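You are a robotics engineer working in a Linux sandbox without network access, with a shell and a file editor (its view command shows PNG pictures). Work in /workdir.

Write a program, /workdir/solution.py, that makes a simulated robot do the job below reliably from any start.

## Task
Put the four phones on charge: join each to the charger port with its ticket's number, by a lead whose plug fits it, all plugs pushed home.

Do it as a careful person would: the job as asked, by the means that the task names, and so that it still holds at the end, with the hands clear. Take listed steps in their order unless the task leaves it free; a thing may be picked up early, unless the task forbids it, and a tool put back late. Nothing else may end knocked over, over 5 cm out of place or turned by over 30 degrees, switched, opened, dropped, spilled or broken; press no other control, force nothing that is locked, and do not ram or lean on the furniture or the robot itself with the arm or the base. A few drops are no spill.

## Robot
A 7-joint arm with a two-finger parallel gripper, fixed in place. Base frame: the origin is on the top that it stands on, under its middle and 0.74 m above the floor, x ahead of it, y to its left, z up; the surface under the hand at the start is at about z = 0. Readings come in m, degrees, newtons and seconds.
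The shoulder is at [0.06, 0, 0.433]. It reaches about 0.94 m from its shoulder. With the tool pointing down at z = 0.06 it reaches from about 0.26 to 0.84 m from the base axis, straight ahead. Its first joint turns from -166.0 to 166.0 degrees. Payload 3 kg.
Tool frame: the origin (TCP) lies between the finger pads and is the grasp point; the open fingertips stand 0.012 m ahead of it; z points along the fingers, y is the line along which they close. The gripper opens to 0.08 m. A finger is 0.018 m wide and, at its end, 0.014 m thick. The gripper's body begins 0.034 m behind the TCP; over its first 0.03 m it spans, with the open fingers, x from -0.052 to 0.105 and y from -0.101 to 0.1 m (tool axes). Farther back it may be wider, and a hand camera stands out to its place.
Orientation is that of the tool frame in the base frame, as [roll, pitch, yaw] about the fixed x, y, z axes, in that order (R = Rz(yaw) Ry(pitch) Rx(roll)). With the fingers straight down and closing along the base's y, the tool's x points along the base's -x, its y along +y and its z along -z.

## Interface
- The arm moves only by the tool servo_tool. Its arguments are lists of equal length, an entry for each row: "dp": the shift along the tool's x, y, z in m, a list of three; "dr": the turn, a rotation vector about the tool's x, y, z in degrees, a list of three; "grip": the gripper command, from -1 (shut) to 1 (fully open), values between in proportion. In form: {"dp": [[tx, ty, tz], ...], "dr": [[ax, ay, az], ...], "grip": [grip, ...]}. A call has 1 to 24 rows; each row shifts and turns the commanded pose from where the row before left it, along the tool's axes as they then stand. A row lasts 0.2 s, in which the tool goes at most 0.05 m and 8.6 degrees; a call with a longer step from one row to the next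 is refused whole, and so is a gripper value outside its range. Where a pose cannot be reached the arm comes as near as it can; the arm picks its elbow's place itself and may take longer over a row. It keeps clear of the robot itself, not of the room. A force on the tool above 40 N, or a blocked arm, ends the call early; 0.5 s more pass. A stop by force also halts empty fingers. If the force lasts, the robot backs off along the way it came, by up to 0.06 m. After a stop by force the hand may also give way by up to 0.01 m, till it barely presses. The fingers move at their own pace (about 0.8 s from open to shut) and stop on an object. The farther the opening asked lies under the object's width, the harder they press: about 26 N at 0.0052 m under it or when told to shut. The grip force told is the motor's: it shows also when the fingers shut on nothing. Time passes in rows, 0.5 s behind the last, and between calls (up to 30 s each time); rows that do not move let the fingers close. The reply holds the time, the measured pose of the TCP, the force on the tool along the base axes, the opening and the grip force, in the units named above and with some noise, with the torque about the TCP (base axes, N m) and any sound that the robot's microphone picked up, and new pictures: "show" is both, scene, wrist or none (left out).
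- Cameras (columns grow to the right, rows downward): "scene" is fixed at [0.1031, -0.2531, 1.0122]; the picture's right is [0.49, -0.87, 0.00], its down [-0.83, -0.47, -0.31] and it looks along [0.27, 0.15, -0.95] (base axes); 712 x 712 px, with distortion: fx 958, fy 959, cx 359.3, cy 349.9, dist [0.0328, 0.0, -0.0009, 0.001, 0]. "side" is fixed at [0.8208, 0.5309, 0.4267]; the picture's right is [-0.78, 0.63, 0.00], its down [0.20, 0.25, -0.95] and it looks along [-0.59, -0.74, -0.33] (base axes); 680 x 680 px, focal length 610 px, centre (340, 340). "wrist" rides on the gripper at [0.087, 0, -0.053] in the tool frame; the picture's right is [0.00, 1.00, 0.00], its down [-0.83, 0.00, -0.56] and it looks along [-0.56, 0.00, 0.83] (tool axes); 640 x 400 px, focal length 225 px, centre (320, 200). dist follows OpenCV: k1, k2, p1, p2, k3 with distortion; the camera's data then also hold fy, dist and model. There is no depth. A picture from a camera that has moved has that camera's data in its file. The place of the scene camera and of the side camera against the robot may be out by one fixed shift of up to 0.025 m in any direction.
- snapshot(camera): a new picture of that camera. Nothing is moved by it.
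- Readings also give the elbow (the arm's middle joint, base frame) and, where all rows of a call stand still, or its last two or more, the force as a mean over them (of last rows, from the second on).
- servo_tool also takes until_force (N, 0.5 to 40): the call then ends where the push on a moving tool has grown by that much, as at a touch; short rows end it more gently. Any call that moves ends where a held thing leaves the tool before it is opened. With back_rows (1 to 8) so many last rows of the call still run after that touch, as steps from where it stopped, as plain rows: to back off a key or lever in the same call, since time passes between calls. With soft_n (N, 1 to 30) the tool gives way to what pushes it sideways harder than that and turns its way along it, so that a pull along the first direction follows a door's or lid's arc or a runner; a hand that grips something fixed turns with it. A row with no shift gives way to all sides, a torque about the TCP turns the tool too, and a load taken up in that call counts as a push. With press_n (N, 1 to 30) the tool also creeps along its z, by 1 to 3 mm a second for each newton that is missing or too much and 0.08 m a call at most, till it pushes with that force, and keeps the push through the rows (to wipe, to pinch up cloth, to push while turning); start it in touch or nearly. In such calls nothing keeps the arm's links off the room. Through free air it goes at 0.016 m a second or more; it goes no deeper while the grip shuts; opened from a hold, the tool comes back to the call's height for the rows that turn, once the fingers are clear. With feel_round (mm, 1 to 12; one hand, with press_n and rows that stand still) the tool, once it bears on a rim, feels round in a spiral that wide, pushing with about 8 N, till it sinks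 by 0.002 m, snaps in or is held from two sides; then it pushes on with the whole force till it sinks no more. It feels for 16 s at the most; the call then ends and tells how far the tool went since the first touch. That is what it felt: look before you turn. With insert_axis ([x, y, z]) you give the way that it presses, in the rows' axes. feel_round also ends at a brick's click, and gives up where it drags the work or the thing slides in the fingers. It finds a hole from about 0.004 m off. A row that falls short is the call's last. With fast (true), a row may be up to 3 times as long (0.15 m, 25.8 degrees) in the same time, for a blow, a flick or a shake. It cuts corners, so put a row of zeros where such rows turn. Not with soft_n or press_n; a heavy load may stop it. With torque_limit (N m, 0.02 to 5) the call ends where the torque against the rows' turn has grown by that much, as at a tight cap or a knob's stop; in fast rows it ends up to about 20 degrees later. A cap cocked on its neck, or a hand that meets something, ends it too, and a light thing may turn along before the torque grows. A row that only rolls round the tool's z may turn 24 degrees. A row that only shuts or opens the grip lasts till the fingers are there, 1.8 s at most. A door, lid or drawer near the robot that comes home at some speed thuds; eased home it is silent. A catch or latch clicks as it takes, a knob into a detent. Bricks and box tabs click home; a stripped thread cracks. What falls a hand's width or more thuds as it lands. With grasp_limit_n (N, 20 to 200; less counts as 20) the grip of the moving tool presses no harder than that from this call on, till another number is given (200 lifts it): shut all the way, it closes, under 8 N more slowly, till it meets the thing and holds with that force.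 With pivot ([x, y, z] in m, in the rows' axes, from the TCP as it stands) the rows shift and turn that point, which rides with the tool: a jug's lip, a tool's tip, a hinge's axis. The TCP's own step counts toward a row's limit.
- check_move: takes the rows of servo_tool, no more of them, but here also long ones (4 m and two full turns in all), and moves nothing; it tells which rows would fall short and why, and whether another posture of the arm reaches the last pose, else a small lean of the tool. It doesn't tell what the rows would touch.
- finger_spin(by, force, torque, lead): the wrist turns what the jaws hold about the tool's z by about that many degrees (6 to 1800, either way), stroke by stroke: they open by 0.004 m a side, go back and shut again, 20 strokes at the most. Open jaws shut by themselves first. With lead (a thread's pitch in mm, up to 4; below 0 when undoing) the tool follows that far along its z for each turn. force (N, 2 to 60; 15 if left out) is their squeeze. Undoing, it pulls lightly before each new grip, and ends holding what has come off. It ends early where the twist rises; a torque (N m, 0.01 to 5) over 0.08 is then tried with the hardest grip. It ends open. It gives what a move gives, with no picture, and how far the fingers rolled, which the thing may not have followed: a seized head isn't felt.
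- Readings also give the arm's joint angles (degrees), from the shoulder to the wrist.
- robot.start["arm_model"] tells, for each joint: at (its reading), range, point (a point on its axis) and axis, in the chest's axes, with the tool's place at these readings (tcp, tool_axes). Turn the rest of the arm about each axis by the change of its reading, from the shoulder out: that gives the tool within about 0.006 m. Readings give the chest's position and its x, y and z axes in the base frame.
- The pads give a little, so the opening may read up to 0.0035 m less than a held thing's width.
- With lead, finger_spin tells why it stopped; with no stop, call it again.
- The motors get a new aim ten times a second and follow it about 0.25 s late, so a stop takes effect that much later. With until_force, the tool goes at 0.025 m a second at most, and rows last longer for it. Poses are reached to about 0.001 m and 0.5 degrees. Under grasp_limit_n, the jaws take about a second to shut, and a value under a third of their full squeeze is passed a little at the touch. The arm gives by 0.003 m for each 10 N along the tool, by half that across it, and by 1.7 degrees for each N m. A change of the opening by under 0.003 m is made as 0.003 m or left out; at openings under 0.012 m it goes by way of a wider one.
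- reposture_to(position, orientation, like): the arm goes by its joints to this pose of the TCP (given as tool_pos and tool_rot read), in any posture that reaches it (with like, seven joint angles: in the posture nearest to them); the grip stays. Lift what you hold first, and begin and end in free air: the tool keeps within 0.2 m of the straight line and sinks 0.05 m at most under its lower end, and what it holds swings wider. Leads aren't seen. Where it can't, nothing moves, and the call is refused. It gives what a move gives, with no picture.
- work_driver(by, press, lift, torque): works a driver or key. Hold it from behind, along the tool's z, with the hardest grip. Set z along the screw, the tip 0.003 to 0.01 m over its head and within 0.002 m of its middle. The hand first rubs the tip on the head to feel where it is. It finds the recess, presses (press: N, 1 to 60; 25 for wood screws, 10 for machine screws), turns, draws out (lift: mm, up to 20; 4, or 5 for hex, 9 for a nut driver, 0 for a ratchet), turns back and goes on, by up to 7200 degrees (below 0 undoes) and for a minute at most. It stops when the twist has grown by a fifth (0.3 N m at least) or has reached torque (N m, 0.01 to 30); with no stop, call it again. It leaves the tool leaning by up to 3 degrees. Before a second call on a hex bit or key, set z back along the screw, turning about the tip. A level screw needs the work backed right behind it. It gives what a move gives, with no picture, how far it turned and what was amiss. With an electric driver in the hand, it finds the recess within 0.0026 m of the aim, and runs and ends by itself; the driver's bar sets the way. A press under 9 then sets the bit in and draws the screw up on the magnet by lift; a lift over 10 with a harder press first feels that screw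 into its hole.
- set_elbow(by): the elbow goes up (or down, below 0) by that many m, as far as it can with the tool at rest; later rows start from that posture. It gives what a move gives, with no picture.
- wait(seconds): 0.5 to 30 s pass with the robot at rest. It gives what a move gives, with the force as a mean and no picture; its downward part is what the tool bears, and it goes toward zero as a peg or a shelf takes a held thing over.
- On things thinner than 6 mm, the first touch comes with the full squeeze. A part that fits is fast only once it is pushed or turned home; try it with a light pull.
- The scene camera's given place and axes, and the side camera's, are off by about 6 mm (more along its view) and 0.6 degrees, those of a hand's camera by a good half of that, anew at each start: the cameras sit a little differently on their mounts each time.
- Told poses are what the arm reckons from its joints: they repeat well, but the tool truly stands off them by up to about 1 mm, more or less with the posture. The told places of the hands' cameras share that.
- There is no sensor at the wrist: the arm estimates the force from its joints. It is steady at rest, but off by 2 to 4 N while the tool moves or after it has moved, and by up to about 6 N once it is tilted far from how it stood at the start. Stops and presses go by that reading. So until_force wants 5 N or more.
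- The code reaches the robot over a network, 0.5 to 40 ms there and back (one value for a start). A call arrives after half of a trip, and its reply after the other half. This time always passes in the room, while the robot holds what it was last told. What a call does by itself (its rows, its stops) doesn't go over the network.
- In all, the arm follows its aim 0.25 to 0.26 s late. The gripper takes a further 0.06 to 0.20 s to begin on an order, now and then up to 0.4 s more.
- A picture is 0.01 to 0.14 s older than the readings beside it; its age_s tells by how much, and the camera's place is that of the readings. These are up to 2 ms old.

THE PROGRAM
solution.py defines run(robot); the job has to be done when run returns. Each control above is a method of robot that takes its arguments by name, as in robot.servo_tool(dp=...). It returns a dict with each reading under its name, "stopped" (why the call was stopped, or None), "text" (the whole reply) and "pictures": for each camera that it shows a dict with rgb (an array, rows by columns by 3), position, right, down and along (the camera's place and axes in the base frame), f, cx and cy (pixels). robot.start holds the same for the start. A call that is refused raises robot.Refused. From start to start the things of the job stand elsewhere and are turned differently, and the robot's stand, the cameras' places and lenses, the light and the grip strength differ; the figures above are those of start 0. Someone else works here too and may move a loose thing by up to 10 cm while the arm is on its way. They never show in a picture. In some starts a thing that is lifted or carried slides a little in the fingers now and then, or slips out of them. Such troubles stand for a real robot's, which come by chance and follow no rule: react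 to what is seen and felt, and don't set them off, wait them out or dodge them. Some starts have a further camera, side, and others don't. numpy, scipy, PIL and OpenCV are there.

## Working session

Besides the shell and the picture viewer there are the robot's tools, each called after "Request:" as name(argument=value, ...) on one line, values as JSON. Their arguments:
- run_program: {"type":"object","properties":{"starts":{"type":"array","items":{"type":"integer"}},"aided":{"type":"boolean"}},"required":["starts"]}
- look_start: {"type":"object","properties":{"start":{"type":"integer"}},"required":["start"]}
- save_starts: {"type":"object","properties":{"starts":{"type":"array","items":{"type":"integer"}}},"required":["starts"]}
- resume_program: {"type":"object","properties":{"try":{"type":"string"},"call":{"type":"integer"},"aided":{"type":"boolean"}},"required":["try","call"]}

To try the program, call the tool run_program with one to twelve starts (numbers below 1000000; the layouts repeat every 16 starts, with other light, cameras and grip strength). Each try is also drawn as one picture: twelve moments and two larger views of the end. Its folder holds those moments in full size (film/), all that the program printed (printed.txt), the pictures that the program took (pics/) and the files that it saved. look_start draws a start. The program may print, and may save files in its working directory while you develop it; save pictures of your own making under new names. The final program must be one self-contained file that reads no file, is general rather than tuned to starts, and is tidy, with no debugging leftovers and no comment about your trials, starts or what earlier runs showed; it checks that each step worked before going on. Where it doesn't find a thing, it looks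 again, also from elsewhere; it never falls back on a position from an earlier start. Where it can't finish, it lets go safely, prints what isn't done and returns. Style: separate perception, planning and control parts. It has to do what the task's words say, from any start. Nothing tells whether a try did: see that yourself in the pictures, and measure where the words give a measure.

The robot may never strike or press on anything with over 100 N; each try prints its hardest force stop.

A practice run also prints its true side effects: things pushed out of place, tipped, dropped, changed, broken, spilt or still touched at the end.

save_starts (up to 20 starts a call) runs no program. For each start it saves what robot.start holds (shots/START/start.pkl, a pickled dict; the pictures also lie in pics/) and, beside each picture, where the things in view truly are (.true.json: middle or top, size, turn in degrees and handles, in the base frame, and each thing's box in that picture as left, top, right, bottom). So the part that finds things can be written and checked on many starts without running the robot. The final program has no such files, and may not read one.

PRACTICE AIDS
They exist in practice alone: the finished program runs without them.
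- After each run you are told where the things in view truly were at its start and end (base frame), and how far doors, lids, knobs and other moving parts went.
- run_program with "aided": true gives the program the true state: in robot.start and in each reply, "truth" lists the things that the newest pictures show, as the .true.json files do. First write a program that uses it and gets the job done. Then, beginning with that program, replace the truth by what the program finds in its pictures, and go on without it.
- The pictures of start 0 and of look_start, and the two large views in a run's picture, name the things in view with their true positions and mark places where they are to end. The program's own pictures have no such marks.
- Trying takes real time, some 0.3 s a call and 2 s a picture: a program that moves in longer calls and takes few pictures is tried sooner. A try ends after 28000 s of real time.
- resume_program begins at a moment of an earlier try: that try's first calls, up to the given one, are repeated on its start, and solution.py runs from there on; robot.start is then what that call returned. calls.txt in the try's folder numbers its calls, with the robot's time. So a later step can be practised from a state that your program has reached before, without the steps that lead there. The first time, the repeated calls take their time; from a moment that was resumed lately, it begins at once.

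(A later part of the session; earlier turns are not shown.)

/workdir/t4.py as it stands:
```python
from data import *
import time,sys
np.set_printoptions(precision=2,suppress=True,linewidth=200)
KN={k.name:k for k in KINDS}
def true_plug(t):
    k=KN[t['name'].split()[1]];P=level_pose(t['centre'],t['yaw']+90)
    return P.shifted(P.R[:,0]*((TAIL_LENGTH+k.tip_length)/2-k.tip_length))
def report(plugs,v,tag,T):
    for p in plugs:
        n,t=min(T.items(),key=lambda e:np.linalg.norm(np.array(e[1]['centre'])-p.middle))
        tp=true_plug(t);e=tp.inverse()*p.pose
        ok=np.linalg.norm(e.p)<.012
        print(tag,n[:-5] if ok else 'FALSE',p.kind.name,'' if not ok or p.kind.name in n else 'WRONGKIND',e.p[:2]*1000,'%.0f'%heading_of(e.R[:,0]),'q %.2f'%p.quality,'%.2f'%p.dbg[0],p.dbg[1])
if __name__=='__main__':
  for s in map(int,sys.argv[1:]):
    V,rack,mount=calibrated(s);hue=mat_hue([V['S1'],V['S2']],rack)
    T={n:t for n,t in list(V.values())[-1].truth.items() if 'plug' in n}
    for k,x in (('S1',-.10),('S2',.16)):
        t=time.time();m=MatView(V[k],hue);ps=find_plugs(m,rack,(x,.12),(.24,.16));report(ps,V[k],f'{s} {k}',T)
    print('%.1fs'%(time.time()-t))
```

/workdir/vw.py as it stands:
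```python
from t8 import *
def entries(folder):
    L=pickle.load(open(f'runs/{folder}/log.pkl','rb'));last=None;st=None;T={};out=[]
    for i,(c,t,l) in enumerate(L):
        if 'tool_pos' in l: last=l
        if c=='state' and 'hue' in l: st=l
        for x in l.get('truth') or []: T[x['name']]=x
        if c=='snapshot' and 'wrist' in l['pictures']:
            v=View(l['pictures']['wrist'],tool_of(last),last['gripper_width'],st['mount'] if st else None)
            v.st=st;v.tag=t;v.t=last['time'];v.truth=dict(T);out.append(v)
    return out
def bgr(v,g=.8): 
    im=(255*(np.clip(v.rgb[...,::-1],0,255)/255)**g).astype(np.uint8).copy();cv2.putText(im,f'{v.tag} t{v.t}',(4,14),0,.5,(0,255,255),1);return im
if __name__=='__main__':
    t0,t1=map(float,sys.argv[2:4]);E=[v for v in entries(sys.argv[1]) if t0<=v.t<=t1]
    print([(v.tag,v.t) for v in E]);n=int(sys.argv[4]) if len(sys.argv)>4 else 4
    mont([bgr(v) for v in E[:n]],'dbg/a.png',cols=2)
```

```bash
cd /workdir; cat src/a_geometry.py src/b_camera.py src/d_plugs.py
```

```text
"""Put four phones on charge: join each to the charger port with its ticket's number.

Parts: geometry and the sizes of things, perception, planning, control, and the job itself.
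Lengths are in metres and angles in degrees unless a name says otherwise.
"""
import itertools
from dataclasses import dataclass, field
from functools import cached_property

import cv2
import numpy as np
from scipy import ndimage
from scipy.optimize import least_squares, linear_sum_assignment
from scipy.spatial.transform import Rotation
from scipy.special import expit

# ======================================================================================
# Geometry and the sizes of things
# ======================================================================================

X, Y, Z = np.eye(3)

# Rack frame: x along the rack, y out of the sockets, z up; origin on the mat, under the
# middle of the charger's face.
PORT_X = (0.051, 0.017, -0.017, -0.051)
PORT_Z = 0.0385
LABEL_Y, LABEL_Z, LABEL_HALF = -0.0224, 0.064, (0.0139, 0.01615)
CRADLES = ((0.197, -0.1027), (0.118, -0.0835), (-0.118, -0.0835), (-0.197, -0.1027))
TICKET_Z, TICKET_HALF = 0.042, (0.01755, 0.0166)
SOCKET_Z = 0.035
RACK_BOXES = (((-0.245, -0.16, 0.0), (0.245, 0.008, 0.028)), ((-0.24, -0.15, 0.0), (0.24, 0.0, 0.043)),
              ((-0.07, -0.085, 0.0), (0.07, 0.0, 0.065)))


@dataclass(frozen=True)
class Kind:
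    """A kind of plug. Its frame: origin on the shoulder where the tip leaves the body, x to the tip."""
    name: str
    width: float
    thickness: float
    tip_length: float
    tip_width: float
    tip_thickness: float

    def on_edge(self):
        return Kind(self.name, self.thickness, self.width, self.tip_length, self.tip_thickness, self.tip_width)


WIDE = Kind("wide", 0.016, 0.008, 0.009, 0.012, 0.0045)
FLAT = Kind("flat", 0.012, 0.008, 0.0065, 0.0083, 0.0026)
ROUND = Kind("round", 0.009, 0.009, 0.014, 0.003, 0.003)
KINDS = (FLAT, WIDE, ROUND)
BODY_LENGTH, TAIL_LENGTH = 0.022, 0.032
CORD_WIDTH, CORD_LENGTH, CORD_STEP = 0.0036, 0.38, 0.005

# The hand, in the tool frame.
FULL_OPENING = 0.08
CAMERA_AT = np.array([0.087, 0.0, -0.053])
FINGER = np.array([(side * x, y, z) for side in (-1, 1) for x, y, z in (
    (0.009, 0.0, 0.012), (0.009, 0.013, 0.012), (0.009, 0.0, -0.009), (0.0105, 0.025, -0.034),
    (0.0105, 0.002, -0.034))])
PAD_CORNERS = np.array([(0.0057, side * 0.0502, 0.0098) for side in (-1, 1)])
PALM_EDGE = np.array([0.018, 0.0, -0.034])
# The camera's heading, from the arm's own, with the last joint in the middle of its range; and how far it turns.
WRIST_MIDDLE, WRIST_RANGE = 225.0, 150.0


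def unit(v):
    return np.asarray(v, float) / np.linalg.norm(v)


def turn(axis, degrees):
    return Rotation.from_rotvec(unit(axis) * np.radians(degrees)).as_matrix()


def heading_of(v):
    return float(np.degrees(np.arctan2(v[1], v[0])))


def wrap(degrees):
    return (degrees + 180.0) % 360.0 - 180.0


@dataclass
class Pose:
    """A frame: its origin p and its axes R (as columns)."""
    p: np.ndarray
    R: np.ndarray

    def __call__(self, points):
        return np.asarray(points, float) @ self.R.T + self.p

    def __mul__(self, other):
        return Pose(self(other.p), self.R @ other.R)

    def inverse(self):
        return Pose(-self.R.T @ self.p, self.R.T)

    def shifted(self, by):
        return Pose(self.p + by, self.R)

    def nudged(self, change):
        """Shifted by change[:3] and turned by change[3:] (radians), along its own axes."""
        return self * Pose(np.asarray(change[:3], float), Rotation.from_rotvec(change[3:]).as_matrix())


def level_pose(p, heading):
    return Pose(np.asarray(p, float), turn(Z, heading))


def hand_axes(heading, lean=0.0, roll=0.0):
    """Tool axes for fingers down and the camera toward heading, leaning back and rolled."""
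    return turn(Z, heading) @ turn(X, roll) @ np.diag([1.0, -1.0, -1.0]) @ turn(Y, lean)


def wrist_turn(pose):
    """How far the hand is turned from the middle of the wrist's range."""
    return wrap(heading_of(np.cross(Z, pose.R[:, 1])) - heading_of(pose.p) - WRIST_MIDDLE)


def by_the_front(start, goal):
    """The goal, behind a waypoint if the short way round would pass the end of the wrist's range."""
    swing = wrist_turn(goal) - wrist_turn(start)
    if abs(swing) < 130:
        return [goal]
    middle = (start.p + goal.p) / 2
    middle[2] = max(start.p[2], goal.p[2])
    return [Pose(middle, hand_axes(heading_of(middle) + WRIST_MIDDLE + wrist_turn(start) + swing / 2, 15.0)), goal]


def camera_pose(at, heading, lean):
    """The tool pose that puts the hand camera at a point."""
    axes = hand_axes(heading, lean)
    return Pose(np.asarray(at, float) - axes @ CAMERA_AT, axes)



# ======================================================================================
# Perception: pictures
# ======================================================================================

class View:
    """A picture and its camera; mount is the correction to the camera's told pose."""

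    def __init__(self, picture, tool=None, opening=None, mount=None):
        self.rgb = np.asarray(picture["rgb"], np.float32)[..., :3]
        u, _, vt = np.linalg.svd(np.array([picture["right"], picture["down"], picture["along"]], float).T)
        self.told = Pose(np.array(picture["position"], float), u @ vt)
        self.pose = self.told if mount is None else self.told.nudged(mount)
        self.focal = np.array([picture["f"], picture.get("fy", picture["f"])], float)
        self.centre = np.array([picture["cx"], picture["cy"]], float)
        self.k1 = float(picture.get("dist", [0.0])[0])
        self.tool, self.opening = tool, opening

    def project(self, points, pose=None):
        pose = pose or self.pose
        q = (np.asarray(points, float) - pose.p) @ pose.R
        q = q[..., :2] / np.maximum(q[..., 2:], 1e-3)
        return q * (1 + self.k1 * (q * q).sum(-1, keepdims=True)) * self.focal + self.centre

    def rays(self, pixels):
        q = (np.asarray(pixels, float) - self.centre) / self.focal
        q = q / (1 + self.k1 * (q * q).sum(-1, keepdims=True))
        return np.concatenate([q, np.ones_like(q[..., :1])], -1) @ self.pose.R.T

    def on_level(self, pixels, z):
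        """Where the rays of these pixels meet the height z."""
        ray = self.rays(pixels)
        return self.pose.p + ray * (z - self.pose.p[2]) / np.minimum(ray[..., 2:], -1e-3)

    def inside(self, pixels, margin=2.0):
        size = np.array(self.rgb.shape[1::-1]) - 1
        return np.all((pixels >= margin) & (pixels <= size - margin), -1)

    @cached_property
    def open_ground(self):
        """1 where the picture shows the room, 0 where it shows the hand."""
        mask = np.ones(self.rgb.shape[:2], np.float32)
        if self.tool is not None:
            for side in (-1, 1):
                corners = (FINGER + Y * self.opening / 2) * (1, side, 1)
                outline = cv2.convexHull(np.round(self.project(self.tool(corners))).astype(np.int32))
                cv2.fillConvexPoly(mask, outline, 0.0)
            mask[int(self.project(self.tool(PALM_EDGE))[1]):] = 0.0
            mask = cv2.erode(mask, np.ones((7, 7), np.uint8))
        return mask

    def shows(self, points):
        pixels = self.project(points)
        ahead = (points - self.pose.p) @ self.pose.R[:, 2] > 0.02
        return ahead & self.inside(pixels) & (sample_image(self.open_ground, pixels) > 0.5)

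    def sample(self, points, image=None):
        return sample_image(self.rgb if image is None else image, self.project(points))


def sample_image(image, pixels):
    """The image's values at an array of (column, row) places."""
    flat = np.asarray(pixels, np.float32).reshape(-1, pixels.shape[-2] if pixels.ndim > 1 else 1, 2)
    values = cv2.remap(image, flat[..., 0], flat[..., 1], cv2.INTER_LINEAR, borderMode=cv2.BORDER_REPLICATE)
    return values.reshape(pixels.shape[:-1] + image.shape[2:])


def plane_grid(centre, right, down, half, step):
    """Points of a picture laid on a plane."""
    u, v = (np.arange(-round(h / step), round(h / step) + 1) * step for h in half)
    return centre + u[None, :, None] * right + v[:, None, None] * down


# ======================================================================================
# Perception: plugs and cords
# ======================================================================================

def mat_hue(views, rack):
    """log(blue / red) of the mat under this light, as the hand camera sees it."""
    grid = rack(plane_grid(np.array([0.0, 0.13, 0.0]), X, Y, (0.25, 0.1), 0.004))
    colours = np.concatenate([view.sample(grid)[view.shows(grid)] for view in views])
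    return float(np.median(np.log((colours[:, 2] + 3) / (colours[:, 0] + 3))))


class MatView:
    """A view of the blue mat: its colours over the mat's, and how far a lead covers each pixel.

    open is 1 where neither the hand nor the rack hides the mat. Given the colour of one lead among
    the colours of all, foreign marks the other leads and their rims.
    """

    def __init__(self, view, rack, hue, colour=None, colours=()):
        self.view, self.rack, hidden = view, rack, np.zeros(view.rgb.shape[:2], np.uint8)
        for box in RACK_BOXES:
            corners = view.project(rack(list(itertools.product(*zip(*box)))))
            cv2.fillConvexPoly(hidden, cv2.convexHull(np.round(corners).astype(np.int32)), 1)
        self.open = view.open_ground * (1 - cv2.dilate(hidden, np.ones((5, 5))))
        rgb = cv2.GaussianBlur(view.rgb, (0, 0), 0.5) + 3
        smooth = cv2.GaussianBlur(rgb, (0, 0), 1.0)
        likeness = np.clip((np.log(smooth[..., 2] / smooth[..., 0]) - hue + 0.27) / 0.12, 0, 1)
        sunk = smooth[..., 1] < 0.7 * cv2.morphologyEx(smooth[..., 1], cv2.MORPH_CLOSE, np.ones((13, 13)))
        weight = cv2.erode((likeness * view.open_ground * ~sunk).astype(np.float32), np.ones((3, 3))) + 1e-6
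        layers = np.dstack([rgb * weight[..., None], weight])
        total = sum(share * cv2.GaussianBlur(layers, (0, 0), sigma) for sigma, share in ((3.5, 1.0), (14, 0.08)))
        self.tint = rgb / (total[..., :3] / total[..., 3:])
        cover = 1 - (self.tint[..., 2] - 0.67 * self.tint[..., 0]) / 0.33
        glare = np.minimum((rgb[..., 0] - 200) / 40, 1.0)
        self.cover = np.maximum(cover / np.maximum(cv2.dilate(cover, np.ones((5, 5))), 1.0), glare)
        self.foreign = np.zeros_like(cover)
        if colour is not None:
            gaps = np.linalg.norm(colour_of(self.tint)[..., None, :] - np.vstack([colour, *colours]), axis=-1)
            core = (self.cover > 0.6) & (gaps.min(-1) < gaps[..., 0] - 0.8)
            core = cv2.morphologyEx(core.astype(np.float32), cv2.MORPH_OPEN, np.ones((2, 2)))
            self.foreign = cv2.dilate(core, cv2.getStructuringElement(cv2.MORPH_ELLIPSE, (5, 5)))


def colour_of(tint):
    """Lightness and hue, scaled so that sightings of one lead lie within about SAME_COLOUR."""
    return np.stack([np.sqrt(tint[..., 1]) / 0.1, np.arcsinh(10 * np.log(tint[..., 2] / tint[..., 1])) / 0.25], -1)


SAME_COLOUR = 2.6


@dataclass
class Plug:
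    """A plug as seen: quality is the share of the picture around it that its outline explains."""
    kind: Kind
    pose: Pose
    colour: np.ndarray = None
    quality: float = 0.0

    @property
    def middle(self):
        return self.pose(-X * BODY_LENGTH / 2)


def plug_outline(kind, x, y, slope_x=0.0, slope_y=0.0):
    """How far rays pass outside the tip and outside the rest; they cross the plug's level at x, y."""
    def part(rear, front, width, thickness):
        rounded = np.where(width == thickness, width, 0.4 * np.minimum(width, thickness))
        seen = width + rounded * (np.sqrt(1 + slope_y ** 2) - 1) + (thickness - rounded) * np.abs(slope_y)
        side = np.abs(y) - seen / 2
        end = np.maximum(rear - x, x - front) - 0.4 * thickness * np.abs(slope_x)
        return np.maximum(side, end)

    relief = np.interp(x, (-TAIL_LENGTH - 0.002, -TAIL_LENGTH, -BODY_LENGTH), (CORD_WIDTH, 0.0045, 0.006))
    rest = np.minimum(part(-BODY_LENGTH, 0.0, kind.width, kind.thickness), part(-1.0, -0.01, relief, relief))
    return part(-0.005, kind.tip_length, kind.tip_width, kind.tip_thickness), rest


def fit_plug(mat, kind, guess, rear=-0.046, front=0.03):
    """The level plug near the guess whose outline fits best between rear and front."""
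    view = mat.view
    box = view.project(guess([(x, y, 0) for x in (rear, front) for y in (-0.015, 0.015)]))
    low, high = np.floor(box.min(0)).astype(int), np.ceil(box.max(0)).astype(int)
    pixels = np.stack(np.meshgrid(np.arange(max(low[0], 0), min(high[0], view.rgb.shape[1])),
                                  np.arange(max(low[1], 0), min(high[1], view.rgb.shape[0]))), -1).reshape(-1, 2)
    pixel_size = np.linalg.norm(guess.p - view.pose.p) / view.focal[0]

    def crossing(pose):
        ray, eye = rays @ pose.R, pose.inverse()(view.pose.p)
        slope = ray[:, :2] / np.minimum(ray[:, 2:], -0.2)
        return (*(eye[:2] - slope * eye[2]).T, *slope.T)

    def moved(values):
        return guess * level_pose([0.004 * values[3], 0.004 * values[4], 0.0], 12 * values[5])

    def error(model, rest=0.0):
        gap = model - cover
        return np.where(gap < 0, 1 - 0.75 * strange, 1.0) * gap + 0.18 * strange * rest

    def misfit(values, blur):
        tip, rest = (expit(-1.7 * d / blur) for d in plug_outline(kind, *crossing(moved(values))))
        ground, tip_cover, rest_cover = values[:3] + (0.0, 0.9, 0.85)
        model = ground + (rest_cover - ground) * rest + (tip_cover - ground) * np.maximum(tip - rest, 0)
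        return np.concatenate([error(model, rest) / 0.2, values * (10, 10, 10, 3, 3, 3)])

    rays = view.rays(pixels)
    x, y = crossing(guess)[:2]
    keep = (x > rear) & (x < front) & (np.abs(y) < 0.014) & (mat.open[pixels[:, 1], pixels[:, 0]] > 0)
    if keep.sum() * pixel_size ** 2 < 0.013 * (front - rear):
        return Plug(kind, guess)
    (columns, rows), rays = pixels[keep].T, rays[keep]
    cover, strange = mat.cover[rows, columns], mat.foreign[rows, columns]
    values = np.zeros(6)
    for blur in (max(0.0015, pixel_size), pixel_size):
        result = least_squares(misfit, values, loss="soft_l1", args=(blur,), max_nfev=12, ftol=1e-3)
        values = result.x
    pose = moved(values)
    left, whole = (np.sum(np.minimum(e ** 2, 1.0)) for e in (result.fun[:len(cover)] * 0.2, error(values[0])))
    top = pose(plane_grid(np.array([-0.011, 0.0, 0.003]), X, Y, (0.009, 0.001), 0.001))
    colour = colour_of(np.median(view.sample(top, mat.tint).reshape(-1, 3), 0))
    return Plug(kind, pose, colour, 1 - left / whole)


def plug_templates(kinds, step):
    """For each kind and heading, weights that answer to a plug whose body lies in their middle."""
    offsets = plane_grid(np.zeros(3), X, Y, (0.03, 0.03), step)
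    for kind, heading in itertools.product(kinds, range(0, 360, 10)):
        x, y, _ = np.moveaxis(offsets @ turn(Z, heading) - X * BODY_LENGTH / 2, -1, 0)
        gap = np.where(x > -0.04, np.minimum(*plug_outline(kind, x, y)), 1.0)
        zones = (((gap < 0) & (x > 0), 0.15), ((gap < 0) & (x <= -BODY_LENGTH), 0.1),
                 ((gap < 0) & (x <= 0) & (x > -BODY_LENGTH) & (np.abs(y) > 0.002), 0.75),
                 ((gap > 0.002) & (gap < 0.006) & (x > -0.028), -1.0))
        yield heading, sum(zone * share / zone.sum() for zone, share in zones).astype(np.float32)


def is_whole(mat, plug):
    """Whether all of the plug is in sight, with a body as broad as it should be and bare mat near it."""
    corners = plug.pose([(x, y, 0) for x in (-TAIL_LENGTH, plug.kind.tip_length) for y in (-0.004, 0.004)])
    half, along = plug.kind.width / 2, np.linspace(-0.019, -0.003, 5)
    body, beside = (mat.view.sample(plug.pose([[(x, y, 0) for x in along] for y in asides]), mat.cover)
                    for asides in ((0.0014 - half, 0.0, half - 0.0014), np.outer((-1, 1), (0.012, 0.017, 0.022)).flat))
    return (mat.view.shows(corners).all() and mat.view.sample(plug.pose([-X * 0.006]), mat.open)[0] > 0.5
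            and min(body.mean(1).min(), body.mean(0).min()) > 0.42 and np.mean(beside < 0.4) > 0.3)


def find_plugs(mat, kinds):
    """The loose plugs of these kinds on the mat under the camera, but for those that are marked as foreign."""
    rack = mat.rack
    x, y, height = rack.inverse()(mat.view.pose.p)
    grid = plane_grid(np.array([x, y, 0.004]), X, Y, (0.95 * height, 0.7 * height), 0.001)
    seen = mat.view.shows(rack(grid)) & (mat.view.sample(rack(grid), mat.open) > 0.5) & (grid[..., 1] > -0.06)
    cover = mat.view.sample(rack(grid), np.clip(mat.cover, 0, 1) * (1 - 0.65 * mat.foreign))
    cover = np.where(seen, cover, 0.3).astype(np.float32)
    best, headings = np.zeros_like(cover), np.zeros_like(cover)
    for heading, template in plug_templates(kinds, 0.001):
        score = cv2.filter2D(cover, -1, template) * seen
        headings[score > best] = heading
        best = np.maximum(best, score)
    plugs = []
    for row, column in np.argwhere((best > 0.33) & (best == ndimage.maximum_filter(best, 15))):
        middle = rack * level_pose(grid[row, column], headings[row, column])
        for options, flips, least in ((kinds[:1], (0,), 0.25), (kinds, (0, 180), 0.5), (kinds, (0,), 0.58)):
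            guesses = [middle * level_pose(np.zeros(3), flip) * level_pose(X * BODY_LENGTH / 2, 0) for flip in flips]
            plug = max((fit_plug(mat, kind, guess) for kind in options for guess in guesses),
                       key=lambda fit: fit.quality - 0.03 * (fit.kind not in KINDS))
            middle = Pose(plug.middle, plug.pose.R)
            if plug.quality < least:
                break
        else:
            plugs.append(plug)
    return distinct(plug for plug in plugs if is_whole(mat, plug))


def distinct(plugs):
    """Of several sightings at one place, the best."""
    kept = []
    for plug in sorted(plugs, key=lambda plug: -plug.quality):
        if all(np.linalg.norm(plug.middle - other.middle) > 0.009 for other in kept):
            kept.append(plug)
    return kept


def is_home(mat, kind, seat):
    """Whether the rear of a plug, seen against the mat, is where it is when the plug is home at seat."""
    plug = fit_plug(mat, kind, seat, -TAIL_LENGTH - 0.002, -0.012)
    ahead, aside, _ = seat.inverse()(plug.pose(-X * BODY_LENGTH)) + X * BODY_LENGTH
    return plug.quality > 0.6 and -0.0022 < ahead < 0.004 and abs(aside) < 0.003


def cord_stub(pose):
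    """The first points of the cord behind a plug, if it ran straight."""
    return pose(-(TAIL_LENGTH + CORD_STEP * np.arange(-1, 7))[:, None] * X) * (1, 1, 0) + Z * 0.002


def trace_cord(mat, start, colour):
    """Points on the mat along a cord of this colour: those of start, and on as far as it can be followed.

    Many paths are grown side by side, so that the right one gets past other cords that hide it.
    """
    view, bends = mat.view, np.radians(np.arange(-24, 25, 4))
    paths, scores, best, best_score = np.array([start]), np.zeros(1), start, 0.0
    while paths.shape[1] * CORD_STEP < CORD_LENGTH - 0.02 and scores[0] > best_score - 1.0:
        last = paths[:, -1] - paths[:, -2]
        angles = np.arctan2(last[:, 1:2], last[:, :1]) + bends
        ahead = np.stack([np.cos(angles), np.sin(angles), 0 * angles], -1)
        points = paths[:, -1:] + ahead * CORD_STEP
        middle, left, right = (np.clip(view.sample(points + np.cross(Z, ahead) * side, mat.cover), 0, 1)
                               for side in (0.0, 0.0042, -0.0042))
        alike = np.exp(-np.sum((colour_of(view.sample(points, mat.tint)) - colour) ** 2, -1) / SAME_COLOUR ** 2)
        hidden = view.sample(points, mat.foreign)
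        ridge = (middle - (left + right) / 3) * (0.33 + 0.67 * alike) * (1 - hidden) + 0.12 * middle * hidden
        totals = (scores[:, None] + ridge * view.shows(points) - 0.22 - 3 * bends ** 2).ravel()
        order = np.argsort(-totals)[:np.sum(totals > totals.max() - 0.8)]
        cells = np.round(np.dstack([points[..., :2] / 0.0012, angles / 0.1])).reshape(-1, 3)
        kept = order[np.sort(np.unique(cells[order], axis=0, return_index=True)[1])[:250]]
        paths, scores = np.hstack([paths[kept // len(bends)], points.reshape(-1, 1, 3)[kept]]), totals[kept]
        if scores[0] > best_score:
            best, best_score = paths[0], scores[0]
    return best


def held_roll(view, kind, held):
    """How far a plug in the fingers is rolled from held: the roll at which its cross edges are sharpest."""
    middle, half = kind.tip_length / 2, (kind.tip_width / 2 - 0.001, kind.tip_length / 2 + 0.007)
    grid = plane_grid(np.array([middle, 0.0, 0.001]), Y, X, half, 0.0003)

    def sharpness(roll):
        points = (view.tool * held * Pose(np.zeros(3), turn(X, roll)))(grid)
        return np.sum(np.diff(np.log(view.sample(points) + 15).mean(1), axis=0) ** 2)

    return max(np.arange(-45, 45.1, 0.5), key=sharpness)
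```

```bash
cd /workdir; cat src/g_arm.py; cat vw2.py tp.py ins.py; cat devlog.py dev.py
```

```text
# ======================================================================================
# Control: the arm
# ======================================================================================

class Arm:
    """Straight moves, the fingers and pictures. aim is the commanded pose, from which the robot's rows count."""

    def __init__(self, robot):
        self.robot, self.reading = robot, robot.start
        self.aim, self.gap, self.mount = self.pose, FULL_OPENING, np.zeros(6)
        self.sounds = ""

    @property
    def pose(self):
        axes = Rotation.from_euler("xyz", self.reading["tool_rot"], degrees=True).as_matrix()
        return Pose(np.array(self.reading["tool_pos"], float), axes)

    @property
    def opening(self):
        return self.reading["gripper_width"]

    def rows(self, goals, step, swing):
        rows, start = [], self.aim
        for goal in goals:
            for end in by_the_front(start, goal):
                change = Rotation.from_matrix(start.R.T @ end.R).as_rotvec()
                shift = end.p - start.p
                count = int(np.ceil(max(1, np.linalg.norm(shift) / step, np.degrees(np.linalg.norm(change)) / swing)))
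                for k in range(count):
                    axes = start.R @ Rotation.from_rotvec(change * k / count).as_matrix()
                    rows.append(np.append(axes.T @ shift, np.degrees(change)) / count)
                start = end
        return rows

    def arguments(self, rows):
        return dict(dp=[row[:3].tolist() for row in rows], dr=[row[3:].tolist() for row in rows],
                    grip=[float(np.clip(2 * self.gap / FULL_OPENING - 1, -1, 1))] * len(rows))

    def send(self, rows, **options):
        self.reading = self.robot.servo_tool(**self.arguments(rows), **options)
        self.sounds += str(self.reading.get("heard") or "")

    def can_reach(self, *goals):
        rows = self.rows(goals, 0.05, 8.5)
        for stretch in (2, 4, 8):
            if len(rows) > 24:
                rows = self.rows(goals, 0.05 * stretch, 8.5 * stretch)
        try:
            return "every row is in reach" in self.robot.check_move(**self.arguments(rows))["text"]
        except self.robot.Refused:
            return False

    def move(self, *goals, step=0.04, swing=8.0, rest=0, **options):
        """Goes through the goals in straight lines; tells whether it got to the last one."""
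        rows = self.rows(goals, step, swing) + [np.zeros(6)] * rest
        for first in range(0, len(rows), 24):
            self.send(rows[first:first + 24], **options)
            if self.reading["stopped"]:
                break
        error = goals[-1].inverse() * self.pose
        twist = Rotation.from_matrix(error.R).as_rotvec()
        arrived = not self.reading["stopped"] and np.linalg.norm(error.p) < 0.005 and np.linalg.norm(twist) < 0.035
        # The hand stops a little off its aim at random, so a reading corrects the reckoning only in part.
        trust = 1.0 if not arrived else 0.7 if np.linalg.norm(self.aim.p - goals[-1].p) > 0.04 else 0.25
        self.aim = goals[-1].nudged(trust * np.append(error.p, twist))
        return arrived

    def shift(self, by, **options):
        return self.move(self.aim.shifted(by), **options)

    def push(self, way, force, step=0.002):
        """Goes along way until the force has grown by that much; tells whether it did."""
        start, axis = self.aim, unit(way)
        self.shift(way, step=step, until_force=force)
        touched = bool(self.reading["stopped"])
        self.aim = start.shifted(axis * ((self.pose.p - start.p) @ axis) if touched else way)
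        return touched

    @property
    def is_twisted(self):
        """Whether the upper arm or the forearm has rolled so far that joints may soon reach their ends."""
        _, _, upper_arm, _, forearm, wrist, _ = self.reading["joint angles"]
        return abs(upper_arm) > 45 or abs(forearm) > (100 if wrist > 0 else 60)

    def untwist(self, goal):
        """Goes by the joints, in free air, to a pose in the plain posture: elbow up and forearm not rolled."""
        like = [heading_of(goal.p), 0.0, 0.0, 135.0, 0.0, 30.0, 180.0 - WRIST_MIDDLE - wrist_turn(goal)]
        angles = Rotation.from_matrix(goal.R).as_euler("xyz", degrees=True)
        try:
            self.reading = self.robot.reposture_to(position=goal.p.tolist(), orientation=angles.tolist(), like=like)
        except self.robot.Refused:
            return
        self.aim = self.pose

    def set_fingers(self, gap):
        self.gap = gap
        self.send([np.zeros(6)])

    def heard(self, sound):
        """Whether this sound has come since it was last asked for."""
        came, self.sounds = sound in self.sounds, self.sounds.replace(sound, "")
        return came

    def look(self):
        picture = self.robot.snapshot(camera="wrist")["pictures"]["wrist"]
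        return View(picture, self.pose, self.opening, self.mount)
from vw import *
f=sys.argv[1];ts=list(map(float,sys.argv[2:]));E=entries(f)
mont([cv2.resize(bgr(min(E,key=lambda v:abs(v.t-t))),None,fx=.8,fy=.8,interpolation=cv2.INTER_AREA) for t in ts],'dbg/a.png',cols=3)
import sys,pickle,numpy as np
L=pickle.load(open(f'runs/{sys.argv[1]}/log.pkl','rb'));name=sys.argv[2];t0,t1=float(sys.argv[3]),float(sys.argv[4]);t=0;last=None
for c,tag,l in L:
    t=l.get('time',t)
    for x in l.get('truth') or []:
        if x['name'].startswith(name) and t0<=t<=t1:
            k=(x['centre'],x.get('yaw'),x.get('tilt'),x.get('foot_top_z'))
            if last is None or np.abs(np.subtract(k[0],last[0])).max()>.0015 or abs(k[1]-last[1])>2: print(t,tag,*k);last=k
from t4 import *
import pickle
def tries(folder):
    L=pickle.load(open(f'runs/{folder}/log.pkl','rb'));st=None;out=[]
    for i,(c,t,l) in enumerate(L):
        if c=='state' and t=='plug_in':
            st=l;k=KN[st['kind']];held=Pose(*st['held']);rack=Pose(*st['rack']);seat=rack*level_pose(st['seat'],-90);cur=[];out.append((i,k,st['seat'],held,cur));first=True
        elif t=='plug_in' and 'tool_pos' in l:
            P=seat.inverse()*tool_of(l)*held;tip=P(X*k.tip_length)*1000
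            x=min((x for x in l.get('truth') or [] if 'plug' in x['name']),key=lambda x:np.linalg.norm(np.array(x['centre'])-tool_of(l).p),default=None)
            if first and x: cur.append('[tilt %d h%d dz%.1f]'%(x['tilt'],round(1000*np.diff(x['foot_top_z'])[0]),1000*(np.mean(x['foot_top_z'])-(tool_of(l)*held)(-X*.012)[2])));first=False
            if l['stopped'] or l.get('heard'):
                cur.append('%.1f(%.1f,%.1f)%s'%(*tip,'S' if 'snap' in str(l.get('heard')) else ''))
    return out
if __name__=='__main__':
  for f in sys.argv[1:]:
    for i,k,s,held,cur in tries(f): print(i,k.name,'X%.0f'%(s[0]*1000),' '.join(cur[:9]+(['..%d..'%(len(cur)-10),cur[-1]] if len(cur)>10 else cur[9:])))
import pickle as _pickle
class Logged:
    def __init__(s,robot):
        s.r=robot;s.start=robot.start;s.Refused=robot.Refused;s.log=[('start','',robot.start)];s.tag='';s.txt=[];s.npic=0;s.n=0
    def pr(s,*a): s.txt.append(' '.join(map(str,a)))
    def __getattr__(s,name):
        f=getattr(s.r,name)
        def call(**k):
            l=f(**k);s.n+=1
            if name=='check_move':
                s.lastcheck=l['text'];return l
            s.log.append((name,s.tag,l))
            if 'tool_pos' in l and name!='snapshot':
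                s.pr(s.n,s.tag,'t',l['time'],l['tool_pos'],l['tool_rot'],'F',l['wrist_force'],'w',l['gripper_width'],l.get('heard') or '',(l['stopped'] or '')[:70])
            else: s.pr(s.n,s.tag,name)
            return l
        return call
    def truth(s,name):
        for _,_,l in s.log[::-1]:
            for t in l.get('truth') or []:
                if t['name']==name: return t
    def save(s):
        _pickle.dump(s.log,open('log.pkl','wb'));open('log.txt','w').write('\n'.join(s.txt)+'\n')
_run=run
def _fmt(a):
    if isinstance(a,End): return f'End({a.kind.name},{np.round(a.colour.astype(float)).astype(int).tolist()})'
    if isinstance(a,Socket): return a.name.replace('the phone with ticket','phone')
    if isinstance(a,Plug): return f'Plug({a.kind.name},{np.round(a.middle,4).tolist()},{heading_of(a.pose.R[:,0]):.0f},q{a.quality:.2f})'
    if isinstance(a,Pose): return f'P{np.round(a.p*1000,1).tolist()}'
    if isinstance(a,Grip): return f'Grip(lean {np.degrees(np.arcsin(a.hand.R[2,0])):.0f},h{heading_of(np.cross(Z,a.hand.R[:,1])):.0f},'+(f'along {a.along}' if a.held is None else f'at {a.held.inverse().p[0]*1000:.0f}'+'M'*(not a.width))+f',cost {a.cost:.1f})'
    if isinstance(a,(list,tuple)): return '['+','.join(_fmt(x) for x in a[:8])+']'
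    if isinstance(a,(float,np.floating)): return f'{a:.4f}'
    if isinstance(a,MatView): return 'mat'
    return str(a)[:60]
def _dump(j):
    S=[e.socket for e in j.ends];ix=lambda s:None if s is None else S.index(s)
    return dict(covered=j.ground.covered.copy(),sockets=[(s.name,s.kind.name,s.place.copy(),s.roll,ix(s.helper),[ix(n) for n in s.in_the_way]) for s in S],
        ends=[(e.colour,e.seen and (e.seen.pose.p,e.seen.pose.R),j.ends.index(e.other),ix(e.sits_in),e.turns) for e in j.ends],more=[dict(lies_on_top=e.lies_on_top,parkings=e.parkings,doubted=e.doubted,may_be_tilted=e.may_be_tilted,wipes=e.wipes,wiped_at=list(e.wiped_at),misses=list(e.misses)) for e in j.ends])
def _load(j,st):
    _c={}
    K={k.name:k for k in KINDS};d=st['job'];j.rack=Pose(*st['rack']);j.hue=st['hue'];j.arm.mount=st['mount'];j.ground=Ground(j.rack);j.ground.covered=d['covered']
    S=[Socket(n,K[k],p,r) for n,k,p,r,_,_ in d['sockets']]
    for s,x in zip(S,d['sockets']): s.helper=None if x[4] is None else S[x[4]];s.in_the_way=tuple(S[i] for i in x[5] if i!=x[4])
    j.ends=[End(_c.setdefault(tuple(c),c),s.kind,p and Plug(s.kind,Pose(*p)),None,s,None if i is None else S[i],False,t) for s,(c,p,_,i,t) in zip(S,d['ends'])]
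    for e,x in zip(j.ends,d['ends']): e.other=j.ends[x[2]]
    for e,x in zip(j.ends,d.get('more',())): e.__dict__.update(x)
    j.ground.ends=j.ends
    j.phones=[s for s in S if s.kind is not WIDE]
def run(robot):
    if 'RESUME' in globals():
        def do(self):
            _load(self,_pickle.loads(RESUME));self.arm.gap=self.arm.opening
            (globals().get('experiment') or Job.work)(self)
        Job.do=do
    r=Logged(robot);state=[]
    def wrapm(name):
        f=getattr(Job,name)
        def g(self,*a):
            if name=='measure_held': self._dbg=None
            old=r.tag;r.tag=name
            if name in('advance','tow','lay_down','park','flatten'): r.pr('>>',name,_fmt(a),'call',r.n,'t',self.arm.reading['time'])
            if name in ('measure_held','plug_in'): r.log.append(('state',name,dict(kind=a[0].kind.name,held=(a[1].p,a[1].R),hue=self.hue,mount=self.arm.mount,rack=(self.rack.p,self.rack.R),seat=a[2].place.copy() if len(a)>2 else None)))
            if name=='advance': r.log.append(('state',name,dict(hue=self.hue,mount=self.arm.mount,rack=(self.rack.p,self.rack.R),call=r.n,job=_dump(self),end=self.ends.index(a[0]))))
            if name=='advance' and 0: r.pr('## threats',[(_fmt(e),[(_fmt(o),round(v,2)) for o,v in e.threats(self.ends,self.rack).items() if v]) for e in self.ends if e.sits_in is not e.socket])
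            out=f(self,*a);r.tag=old
            if name not in('advance','tow','lay_down','carry','park','survey') or (name=='carry' and out is None): r.pr('<<',name,_fmt(a) if name in('roll_for','take') else '','=',_fmt(out) if name!='measure_held' or out is None else 'roll %.1f'%np.degrees(Rotation.from_matrix(a[1].R.T@out.R).as_rotvec()[0]))
            return out
        setattr(Job,name,g)
    for n in 'find_rack read_rack find_leads roll_for find touch_mat take lay_down tow carry measure_held plug_in draw_out advance review untwist park flatten survey'.split(): wrapm(n)
    try: _run(r)
    finally:
        for _,_,l in r.log:
            for c,p in list((l.get('pictures') or {}).items()):
                if c!='wrist': del l['pictures'][c]
        r.save()
```

```bash
cd /workdir; export OMP_NUM_THREADS=1; python3 ins.py 026_start105; python3 tp.py 026_start105 'orange flat' 0 1400 | head -120; python3 vw2.py 026_start105 19 82 124 379 452 517 544 654 674
```

```text
30 wide X-51 [tilt 89 h14 dz0.2] -6.3(3.4,0.3) -6.3(1.0,0.1) -5.9(0.2,-0.2) -5.8(0.2,0.4) -6.0(-0.5,-0.4) -6.0(-0.2,0.8) -6.3(0.4,-1.1) -5.7(0.5,1.5) ..3.. -5.7(-1.1,0.4)
79 wide X-17 [tilt 90 h9 dz-0.8] 0.3(3.5,0.2) 2.8(-0.1,0.5) 9.1(0.0,0.4)S
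103 wide X-51 [tilt 90 h10 dz-0.0] 0.0(3.7,0.1) 1.8(0.2,-0.0) 2.0(0.0,0.1) 1.7(-0.2,0.2) 2.3(-0.1,0.2) 2.2(-0.0,0.6) 1.7(0.0,-1.1) 1.9(0.0,-0.9) ..19.. 4.9(-0.6,1.8)
166 wide X-51 [tilt 91 h9 dz-0.3] -0.1(3.5,-0.1) 2.8(-0.0,0.3) 9.1(-0.3,0.1)S
204 wide X51 [tilt 92 h9 dz0.4] 0.7(3.7,-0.3) 3.8(0.2,-0.3) 9.8(0.0,0.1)S
228 round X118 [tilt 90 h9 dz-0.3] 1.8(3.8,-0.2) 11.9(0.0,0.2) 16.0(0.1,0.2)S
282 wide X17 [tilt 86 h11 dz0.1] 1.6(3.4,-0.2) 2.0(-0.1,0.2) 2.2(-0.2,-0.2) 3.5(0.1,-0.5) 10.7(0.0,-0.8)S
359 flat X197 [tilt 90 h7 dz-0.9] 0.5(3.2,-0.3) 2.2(0.2,0.6) 7.0(-0.0,1.1)S
377 flat X-198 [tilt 91 h8 dz0.4] -2.8(3.0,-0.4) -1.5(-0.1,0.2) -1.4(-0.2,-0.0) -1.1(-0.6,-0.8) -1.0(-0.7,-0.7) -1.3(-0.2,-0.6) -1.2(-0.3,-0.5) -1.1(-0.4,-0.0) ..15.. -2.9(1.4,0.6)
477 flat X197 [tilt 73 h20 dz3.0] 2.9(3.2,0.6) 2.9(0.3,0.3) 2.9(-0.0,-0.6) 2.9(-0.6,0.9) 3.0(-0.2,-0.7) 3.0(0.9,1.2) 3.2(0.4,-0.8) 3.2(-1.2,0.1) ..5.. 3.5(1.2,-1.9)
580 flat X197 [tilt 75 h18 dz2.7] 3.3(3.4,-0.5) 3.3(-0.4,-0.5) 3.4(0.2,0.0) 3.4(-0.2,1.0) 3.6(0.6,-0.8) 3.3(0.4,0.5) 3.6(-0.5,-1.1) 3.5(-0.9,-0.1) ..5.. 3.7(-0.3,1.7)
638 flat X197 [tilt 68 h22 dz3.5] 3.1(3.6,-0.2) 3.1(-0.2,-0.2) 3.0(-0.2,0.3) 3.0(0.3,-0.9) 3.4(0.1,0.7) 3.2(1.2,0.5) 3.0(-0.3,-1.5) 3.3(0.0,1.7) ..5.. 3.0(0.9,-2.1)
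738 flat X197 [tilt 90 h8 dz-0.8] 1.4(3.5,-0.3) 3.2(0.2,0.7) 8.0(0.1,0.5)S
776 round X-118 [tilt 90 h9 dz0.1] -0.1(3.1,-0.4) 8.5(-0.3,-0.3) 13.9(-0.1,0.0)S
819 round X118 [tilt 90 h10 dz0.1] 1.0(3.6,-0.2) 10.9(-0.1,-0.1) 15.0(0.2,0.1)S
0.0  [0.175, -0.021, 0.004] 179.0 90 [0.0, 0.008]
393.8 take [0.173, -0.021, 0.004] 177.0 90 [0.0, 0.008]
407.1 tow [0.173, -0.021, 0.004] 173.0 90 [0.0, 0.008]
432.5 carry [0.176, -0.021, 0.004] 146.0 90 [0.0, 0.008]
435.0 plug_in [0.176, -0.021, 0.004] 142.0 90 [0.0, 0.008]
442.7 plug_in [0.177, -0.021, 0.004] 139.0 90 [0.0, 0.008]
502.5 tow [0.197, -0.004, 0.008] 126.0 71 [-0.002, 0.018]
507.8 tow [0.238, -0.003, 0.008] 111.0 71 [-0.002, 0.017]
513.1 tow [0.276, -0.007, 0.005] 117.0 85 [-0.001, 0.01]
514.2 tow [0.28, -0.006, 0.005] 118.0 83 [-0.001, 0.012]
533.0 take [0.276, -0.004, 0.005] 147.0 87 [0.0, 0.009]
534.3 advance [0.285, 0.009, 0.045] 147.0 87 [0.04, 0.05]
536.1 lay_down [0.284, 0.071, 0.051] 180.0 87 [0.046, 0.056]
537.2 touch_mat [0.284, 0.057, 0.013] -180.0 87 [0.008, 0.018]
540.7 touch_mat [0.284, 0.057, 0.005] -180.0 87 [0.0, 0.009]
541.6 lay_down [0.284, 0.054, 0.004] 158.0 90 [0.0, 0.008]
561.3 advance [0.29, 0.068, 0.044] 156.0 90 [0.04, 0.048]
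565.2 carry [0.637, 0.01, 0.05] 180.0 90 [0.047, 0.054]
566.1 carry [0.637, -0.015, 0.051] 180.0 90 [0.047, 0.055]
567.8 plug_in [0.641, -0.038, 0.034] 180.0 90 [0.03, 0.037]
570.4 plug_in [0.64, -0.046, 0.034] -180.0 90 [0.03, 0.038]
571.3 plug_in [0.638, -0.043, 0.035] 180.0 90 [0.031, 0.039]
573.3 plug_in [0.638, -0.048, 0.035] 180.0 90 [0.031, 0.039]
575.7 plug_in [0.637, -0.053, 0.035] -180.0 90 [0.031, 0.039]
582.7 draw_out [0.637, -0.053, 0.035] 180.0 91 [0.031, 0.039]
584.8 draw_out [0.637, -0.022, 0.034] -180.0 91 [0.03, 0.039]
589.2 carry [0.243, 0.009, 0.06] -180.0 91 [0.056, 0.064]
590.1 carry [0.243, -0.016, 0.059] -180.0 91 [0.054, 0.063]
591.6 plug_in [0.246, -0.04, 0.035] -180.0 91 [0.031, 0.039]
593.4 plug_in [0.246, -0.046, 0.035] -180.0 91 [0.029, 0.04]
594.3 plug_in [0.243, -0.043, 0.034] -180.0 91 [0.029, 0.04]
596.1 plug_in [0.243, -0.048, 0.035] -180.0 90 [0.03, 0.04]
598.5 plug_in [0.243, -0.044, 0.034] 180.0 92 [0.029, 0.04]
600.3 plug_in [0.243, -0.048, 0.034] 180.0 92 [0.029, 0.04]
601.7 plug_in [0.243, -0.048, 0.034] -180.0 92 [0.029, 0.04]
602.6 plug_in [0.244, -0.043, 0.035] -180.0 92 [0.03, 0.041]
604.5 plug_in [0.243, -0.048, 0.035] -180.0 92 [0.029, 0.04]
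606.9 plug_in [0.243, -0.044, 0.036] -180.0 92 [0.03, 0.041]
608.7 plug_in [0.243, -0.048, 0.035] 180.0 90 [0.03, 0.04]
610.1 plug_in [0.243, -0.048, 0.035] -180.0 90 [0.03, 0.04]
611.1 plug_in [0.242, -0.044, 0.035] 180.0 90 [0.03, 0.04]
612.8 plug_in [0.242, -0.048, 0.035] 180.0 90 [0.03, 0.04]
615.2 plug_in [0.243, -0.044, 0.035] -180.0 90 [0.03, 0.04]
616.9 plug_in [0.243, -0.048, 0.035] 180.0 90 [0.03, 0.04]
618.3 plug_in [0.243, -0.048, 0.035] -180.0 90 [0.03, 0.04]
619.2 plug_in [0.243, -0.043, 0.036] 180.0 90 [0.031, 0.041]
621.1 plug_in [0.243, -0.048, 0.035] 180.0 89 [0.03, 0.041]
623.5 plug_in [0.244, -0.044, 0.033] 180.0 89 [0.028, 0.038]
625.1 plug_in [0.243, -0.046, 0.033] 180.0 89 [0.028, 0.038]
626.0 plug_in [0.243, -0.043, 0.034] 180.0 89 [0.029, 0.039]
627.5 plug_in [0.243, -0.046, 0.034] 180.0 89 [0.029, 0.039]
628.4 plug_in [0.243, -0.043, 0.035] 180.0 89 [0.03, 0.04]
630.1 plug_in [0.243, -0.047, 0.035] 180.0 90 [0.03, 0.04]
631.0 plug_in [0.242, -0.043, 0.036] 180.0 90 [0.031, 0.041]
632.8 plug_in [0.242, -0.047, 0.036] 180.0 89 [0.03, 0.041]
635.8 plug_in [0.242, -0.048, 0.036] -180.0 89 [0.03, 0.041]
636.8 plug_in [0.242, -0.044, 0.033] -180.0 93 [0.027, 0.039]
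638.5 plug_in [0.243, -0.048, 0.033] -179.0 95 [0.027, 0.04]
640.9 plug_in [0.244, -0.043, 0.036] -179.0 95 [0.03, 0.043]
642.5 plug_in [0.245, -0.046, 0.037] -179.0 95 [0.03, 0.043]
643.6 plug_in [0.244, -0.024, 0.036] -179.0 95 [0.03, 0.043]
647.0 lay_down [0.543, 0.078, 0.053] -179.0 95 [0.046, 0.059]
648.1 touch_mat [0.543, 0.064, 0.015] -179.0 95 [0.009, 0.022]
650.8 touch_mat [0.543, 0.063, 0.011] -179.0 95 [0.004, 0.017]
651.7 lay_down [0.551, 0.062, 0.004] -159.0 89 [0.0, 0.009]
653.6 lay_down [0.557, 0.067, 0.005] -134.0 89 [-0.001, 0.01]
665.7 flatten [0.559, 0.068, 0.004] -133.0 90 [0.0, 0.008]
668.3 flatten [0.561, 0.067, 0.004] -132.0 90 [0.0, 0.008]
669.6 flatten [0.562, 0.065, 0.004] -131.0 90 [0.0, 0.008]
686.3 touch_mat [0.56, 0.062, 0.004] -132.0 90 [0.0, 0.008]
688.2 take [0.565, 0.07, 0.008] -131.0 89 [0.003, 0.012]
689.5 advance [0.553, 0.079, 0.048] -131.0 89 [0.044, 0.052]
691.2 lay_down [0.51, 0.031, 0.048] -155.0 90 [0.044, 0.052]
692.3 touch_mat [0.515, 0.019, 0.009] -155.0 90 [0.005, 0.013]
695.1 touch_mat [0.515, 0.018, 0.004] -155.0 89 [0.0, 0.009]
696.0 lay_down [0.515, 0.018, 0.006] -154.0 80 [-0.001, 0.013]
710.7 advance [0.509, 0.031, 0.046] -154.0 82 [0.039, 0.052]
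712.5 lay_down [0.405, 0.089, 0.049] -180.0 82 [0.042, 0.055]
713.6 touch_mat [0.404, 0.076, 0.009] -180.0 82 [0.002, 0.016]
716.2 touch_mat [0.404, 0.076, 0.006] -180.0 82 [-0.001, 0.012]
717.1 lay_down [0.406, 0.067, 0.008] -167.0 71 [-0.002, 0.017]
719.0 lay_down [0.409, 0.063, 0.007] -168.0 73 [-0.002, 0.017]
734.0 advance [0.406, 0.078, 0.048] -169.0 73 [0.038, 0.057]
737.1 carry [0.637, 0.011, 0.055] 179.0 72 [0.046, 0.065]
738.0 carry [0.636, -0.013, 0.056] 179.0 73 [0.046, 0.065]
739.7 plug_in [0.64, -0.037, 0.038] 179.0 73 [0.028, 0.048]
742.6 plug_in [0.64, -0.047, 0.038] 180.0 72 [0.028, 0.048]
743.5 plug_in [0.637, -0.044, 0.038] 180.0 72 [0.028, 0.048]
745.3 plug_in [0.637, -0.047, 0.038] 180.0 73 [0.028, 0.048]
746.2 plug_in [0.637, -0.044, 0.037] 180.0 73 [0.027, 0.047]
748.1 plug_in [0.637, -0.047, 0.037] 180.0 72 [0.027, 0.047]
749.0 plug_in [0.637, -0.044, 0.038] 180.0 73 [0.028, 0.048]
750.9 plug_in [0.636, -0.047, 0.038] 180.0 72 [0.028, 0.049]
751.9 plug_in [0.636, -0.044, 0.037] 180.0 72 [0.027, 0.047]
753.7 plug_in [0.637, -0.047, 0.037] -180.0 72 [0.027, 0.047]
754.6 plug_in [0.637, -0.044, 0.038] 180.0 73 [0.028, 0.048]
756.5 plug_in [0.638, -0.047, 0.039] 180.0 72 [0.029, 0.049]
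757.4 plug_in [0.638, -0.044, 0.037] 179.0 72 [0.026, 0.047]
759.3 plug_in [0.638, -0.047, 0.037] 179.0 72 [0.026, 0.047]
760.2 plug_in [0.635, -0.044, 0.037] 179.0 72 [0.027, 0.048]
762.1 plug_in [0.636, -0.047, 0.038] 180.0 72 [0.027, 0.048]
763.0 plug_in [0.638, -0.044, 0.037] 179.0 72 [0.027, 0.048]
765.1 plug_in [0.638, -0.047, 0.037] 180.0 71 [0.027, 0.048]
766.0 plug_in [0.637, -0.044, 0.036] 180.0 71 [0.025, 0.046]
767.9 plug_in [0.637, -0.047, 0.036] 180.0 71 [0.025, 0.046]
768.8 plug_in [0.636, -0.044, 0.039] 180.0 72 [0.028, 0.049]
770.7 plug_in [0.637, -0.047, 0.039] 180.0 72 [0.028, 0.049]
771.6 plug_in [0.637, -0.044, 0.036] 180.0 72 [0.026, 0.047]
773.5 plug_in [0.636, -0.047, 0.036] 180.0 71 [0.026, 0.047]
774.4 plug_in [0.637, -0.044, 0.037] 180.0 71 [0.027, 0.048]
776.3 plug_in [0.637, -0.047, 0.039] 180.0 71 [0.028, 0.049]
777.2 plug_in [0.638, -0.044, 0.036] 179.0 71 [0.026, 0.047]
779.2 plug_in [0.638, -0.047, 0.036] 180.0 71 [0.025, 0.046]
780.3 plug_in [0.638, -0.018, 0.036] 179.0 71 [0.025, 0.046]
784.1 lay_down [0.283, 0.082, 0.054] 179.0 71 [0.044, 0.064]
785.2 touch_mat [0.284, 0.066, 0.015] 179.0 71 [0.005, 0.025]
788.7 touch_mat [0.283, 0.067, 0.007] 179.0 73 [-0.002, 0.017]
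789.8 lay_down [0.283, 0.063, 0.009] 155.0 68 [-0.004, 0.022]
792.7 lay_down [0.275, 0.077, 0.189] 106.0 37 [0.169, 0.208]
796.7 untwist [0.477, 0.038, 0.01] -174.0 62 [-0.003, 0.022]
```

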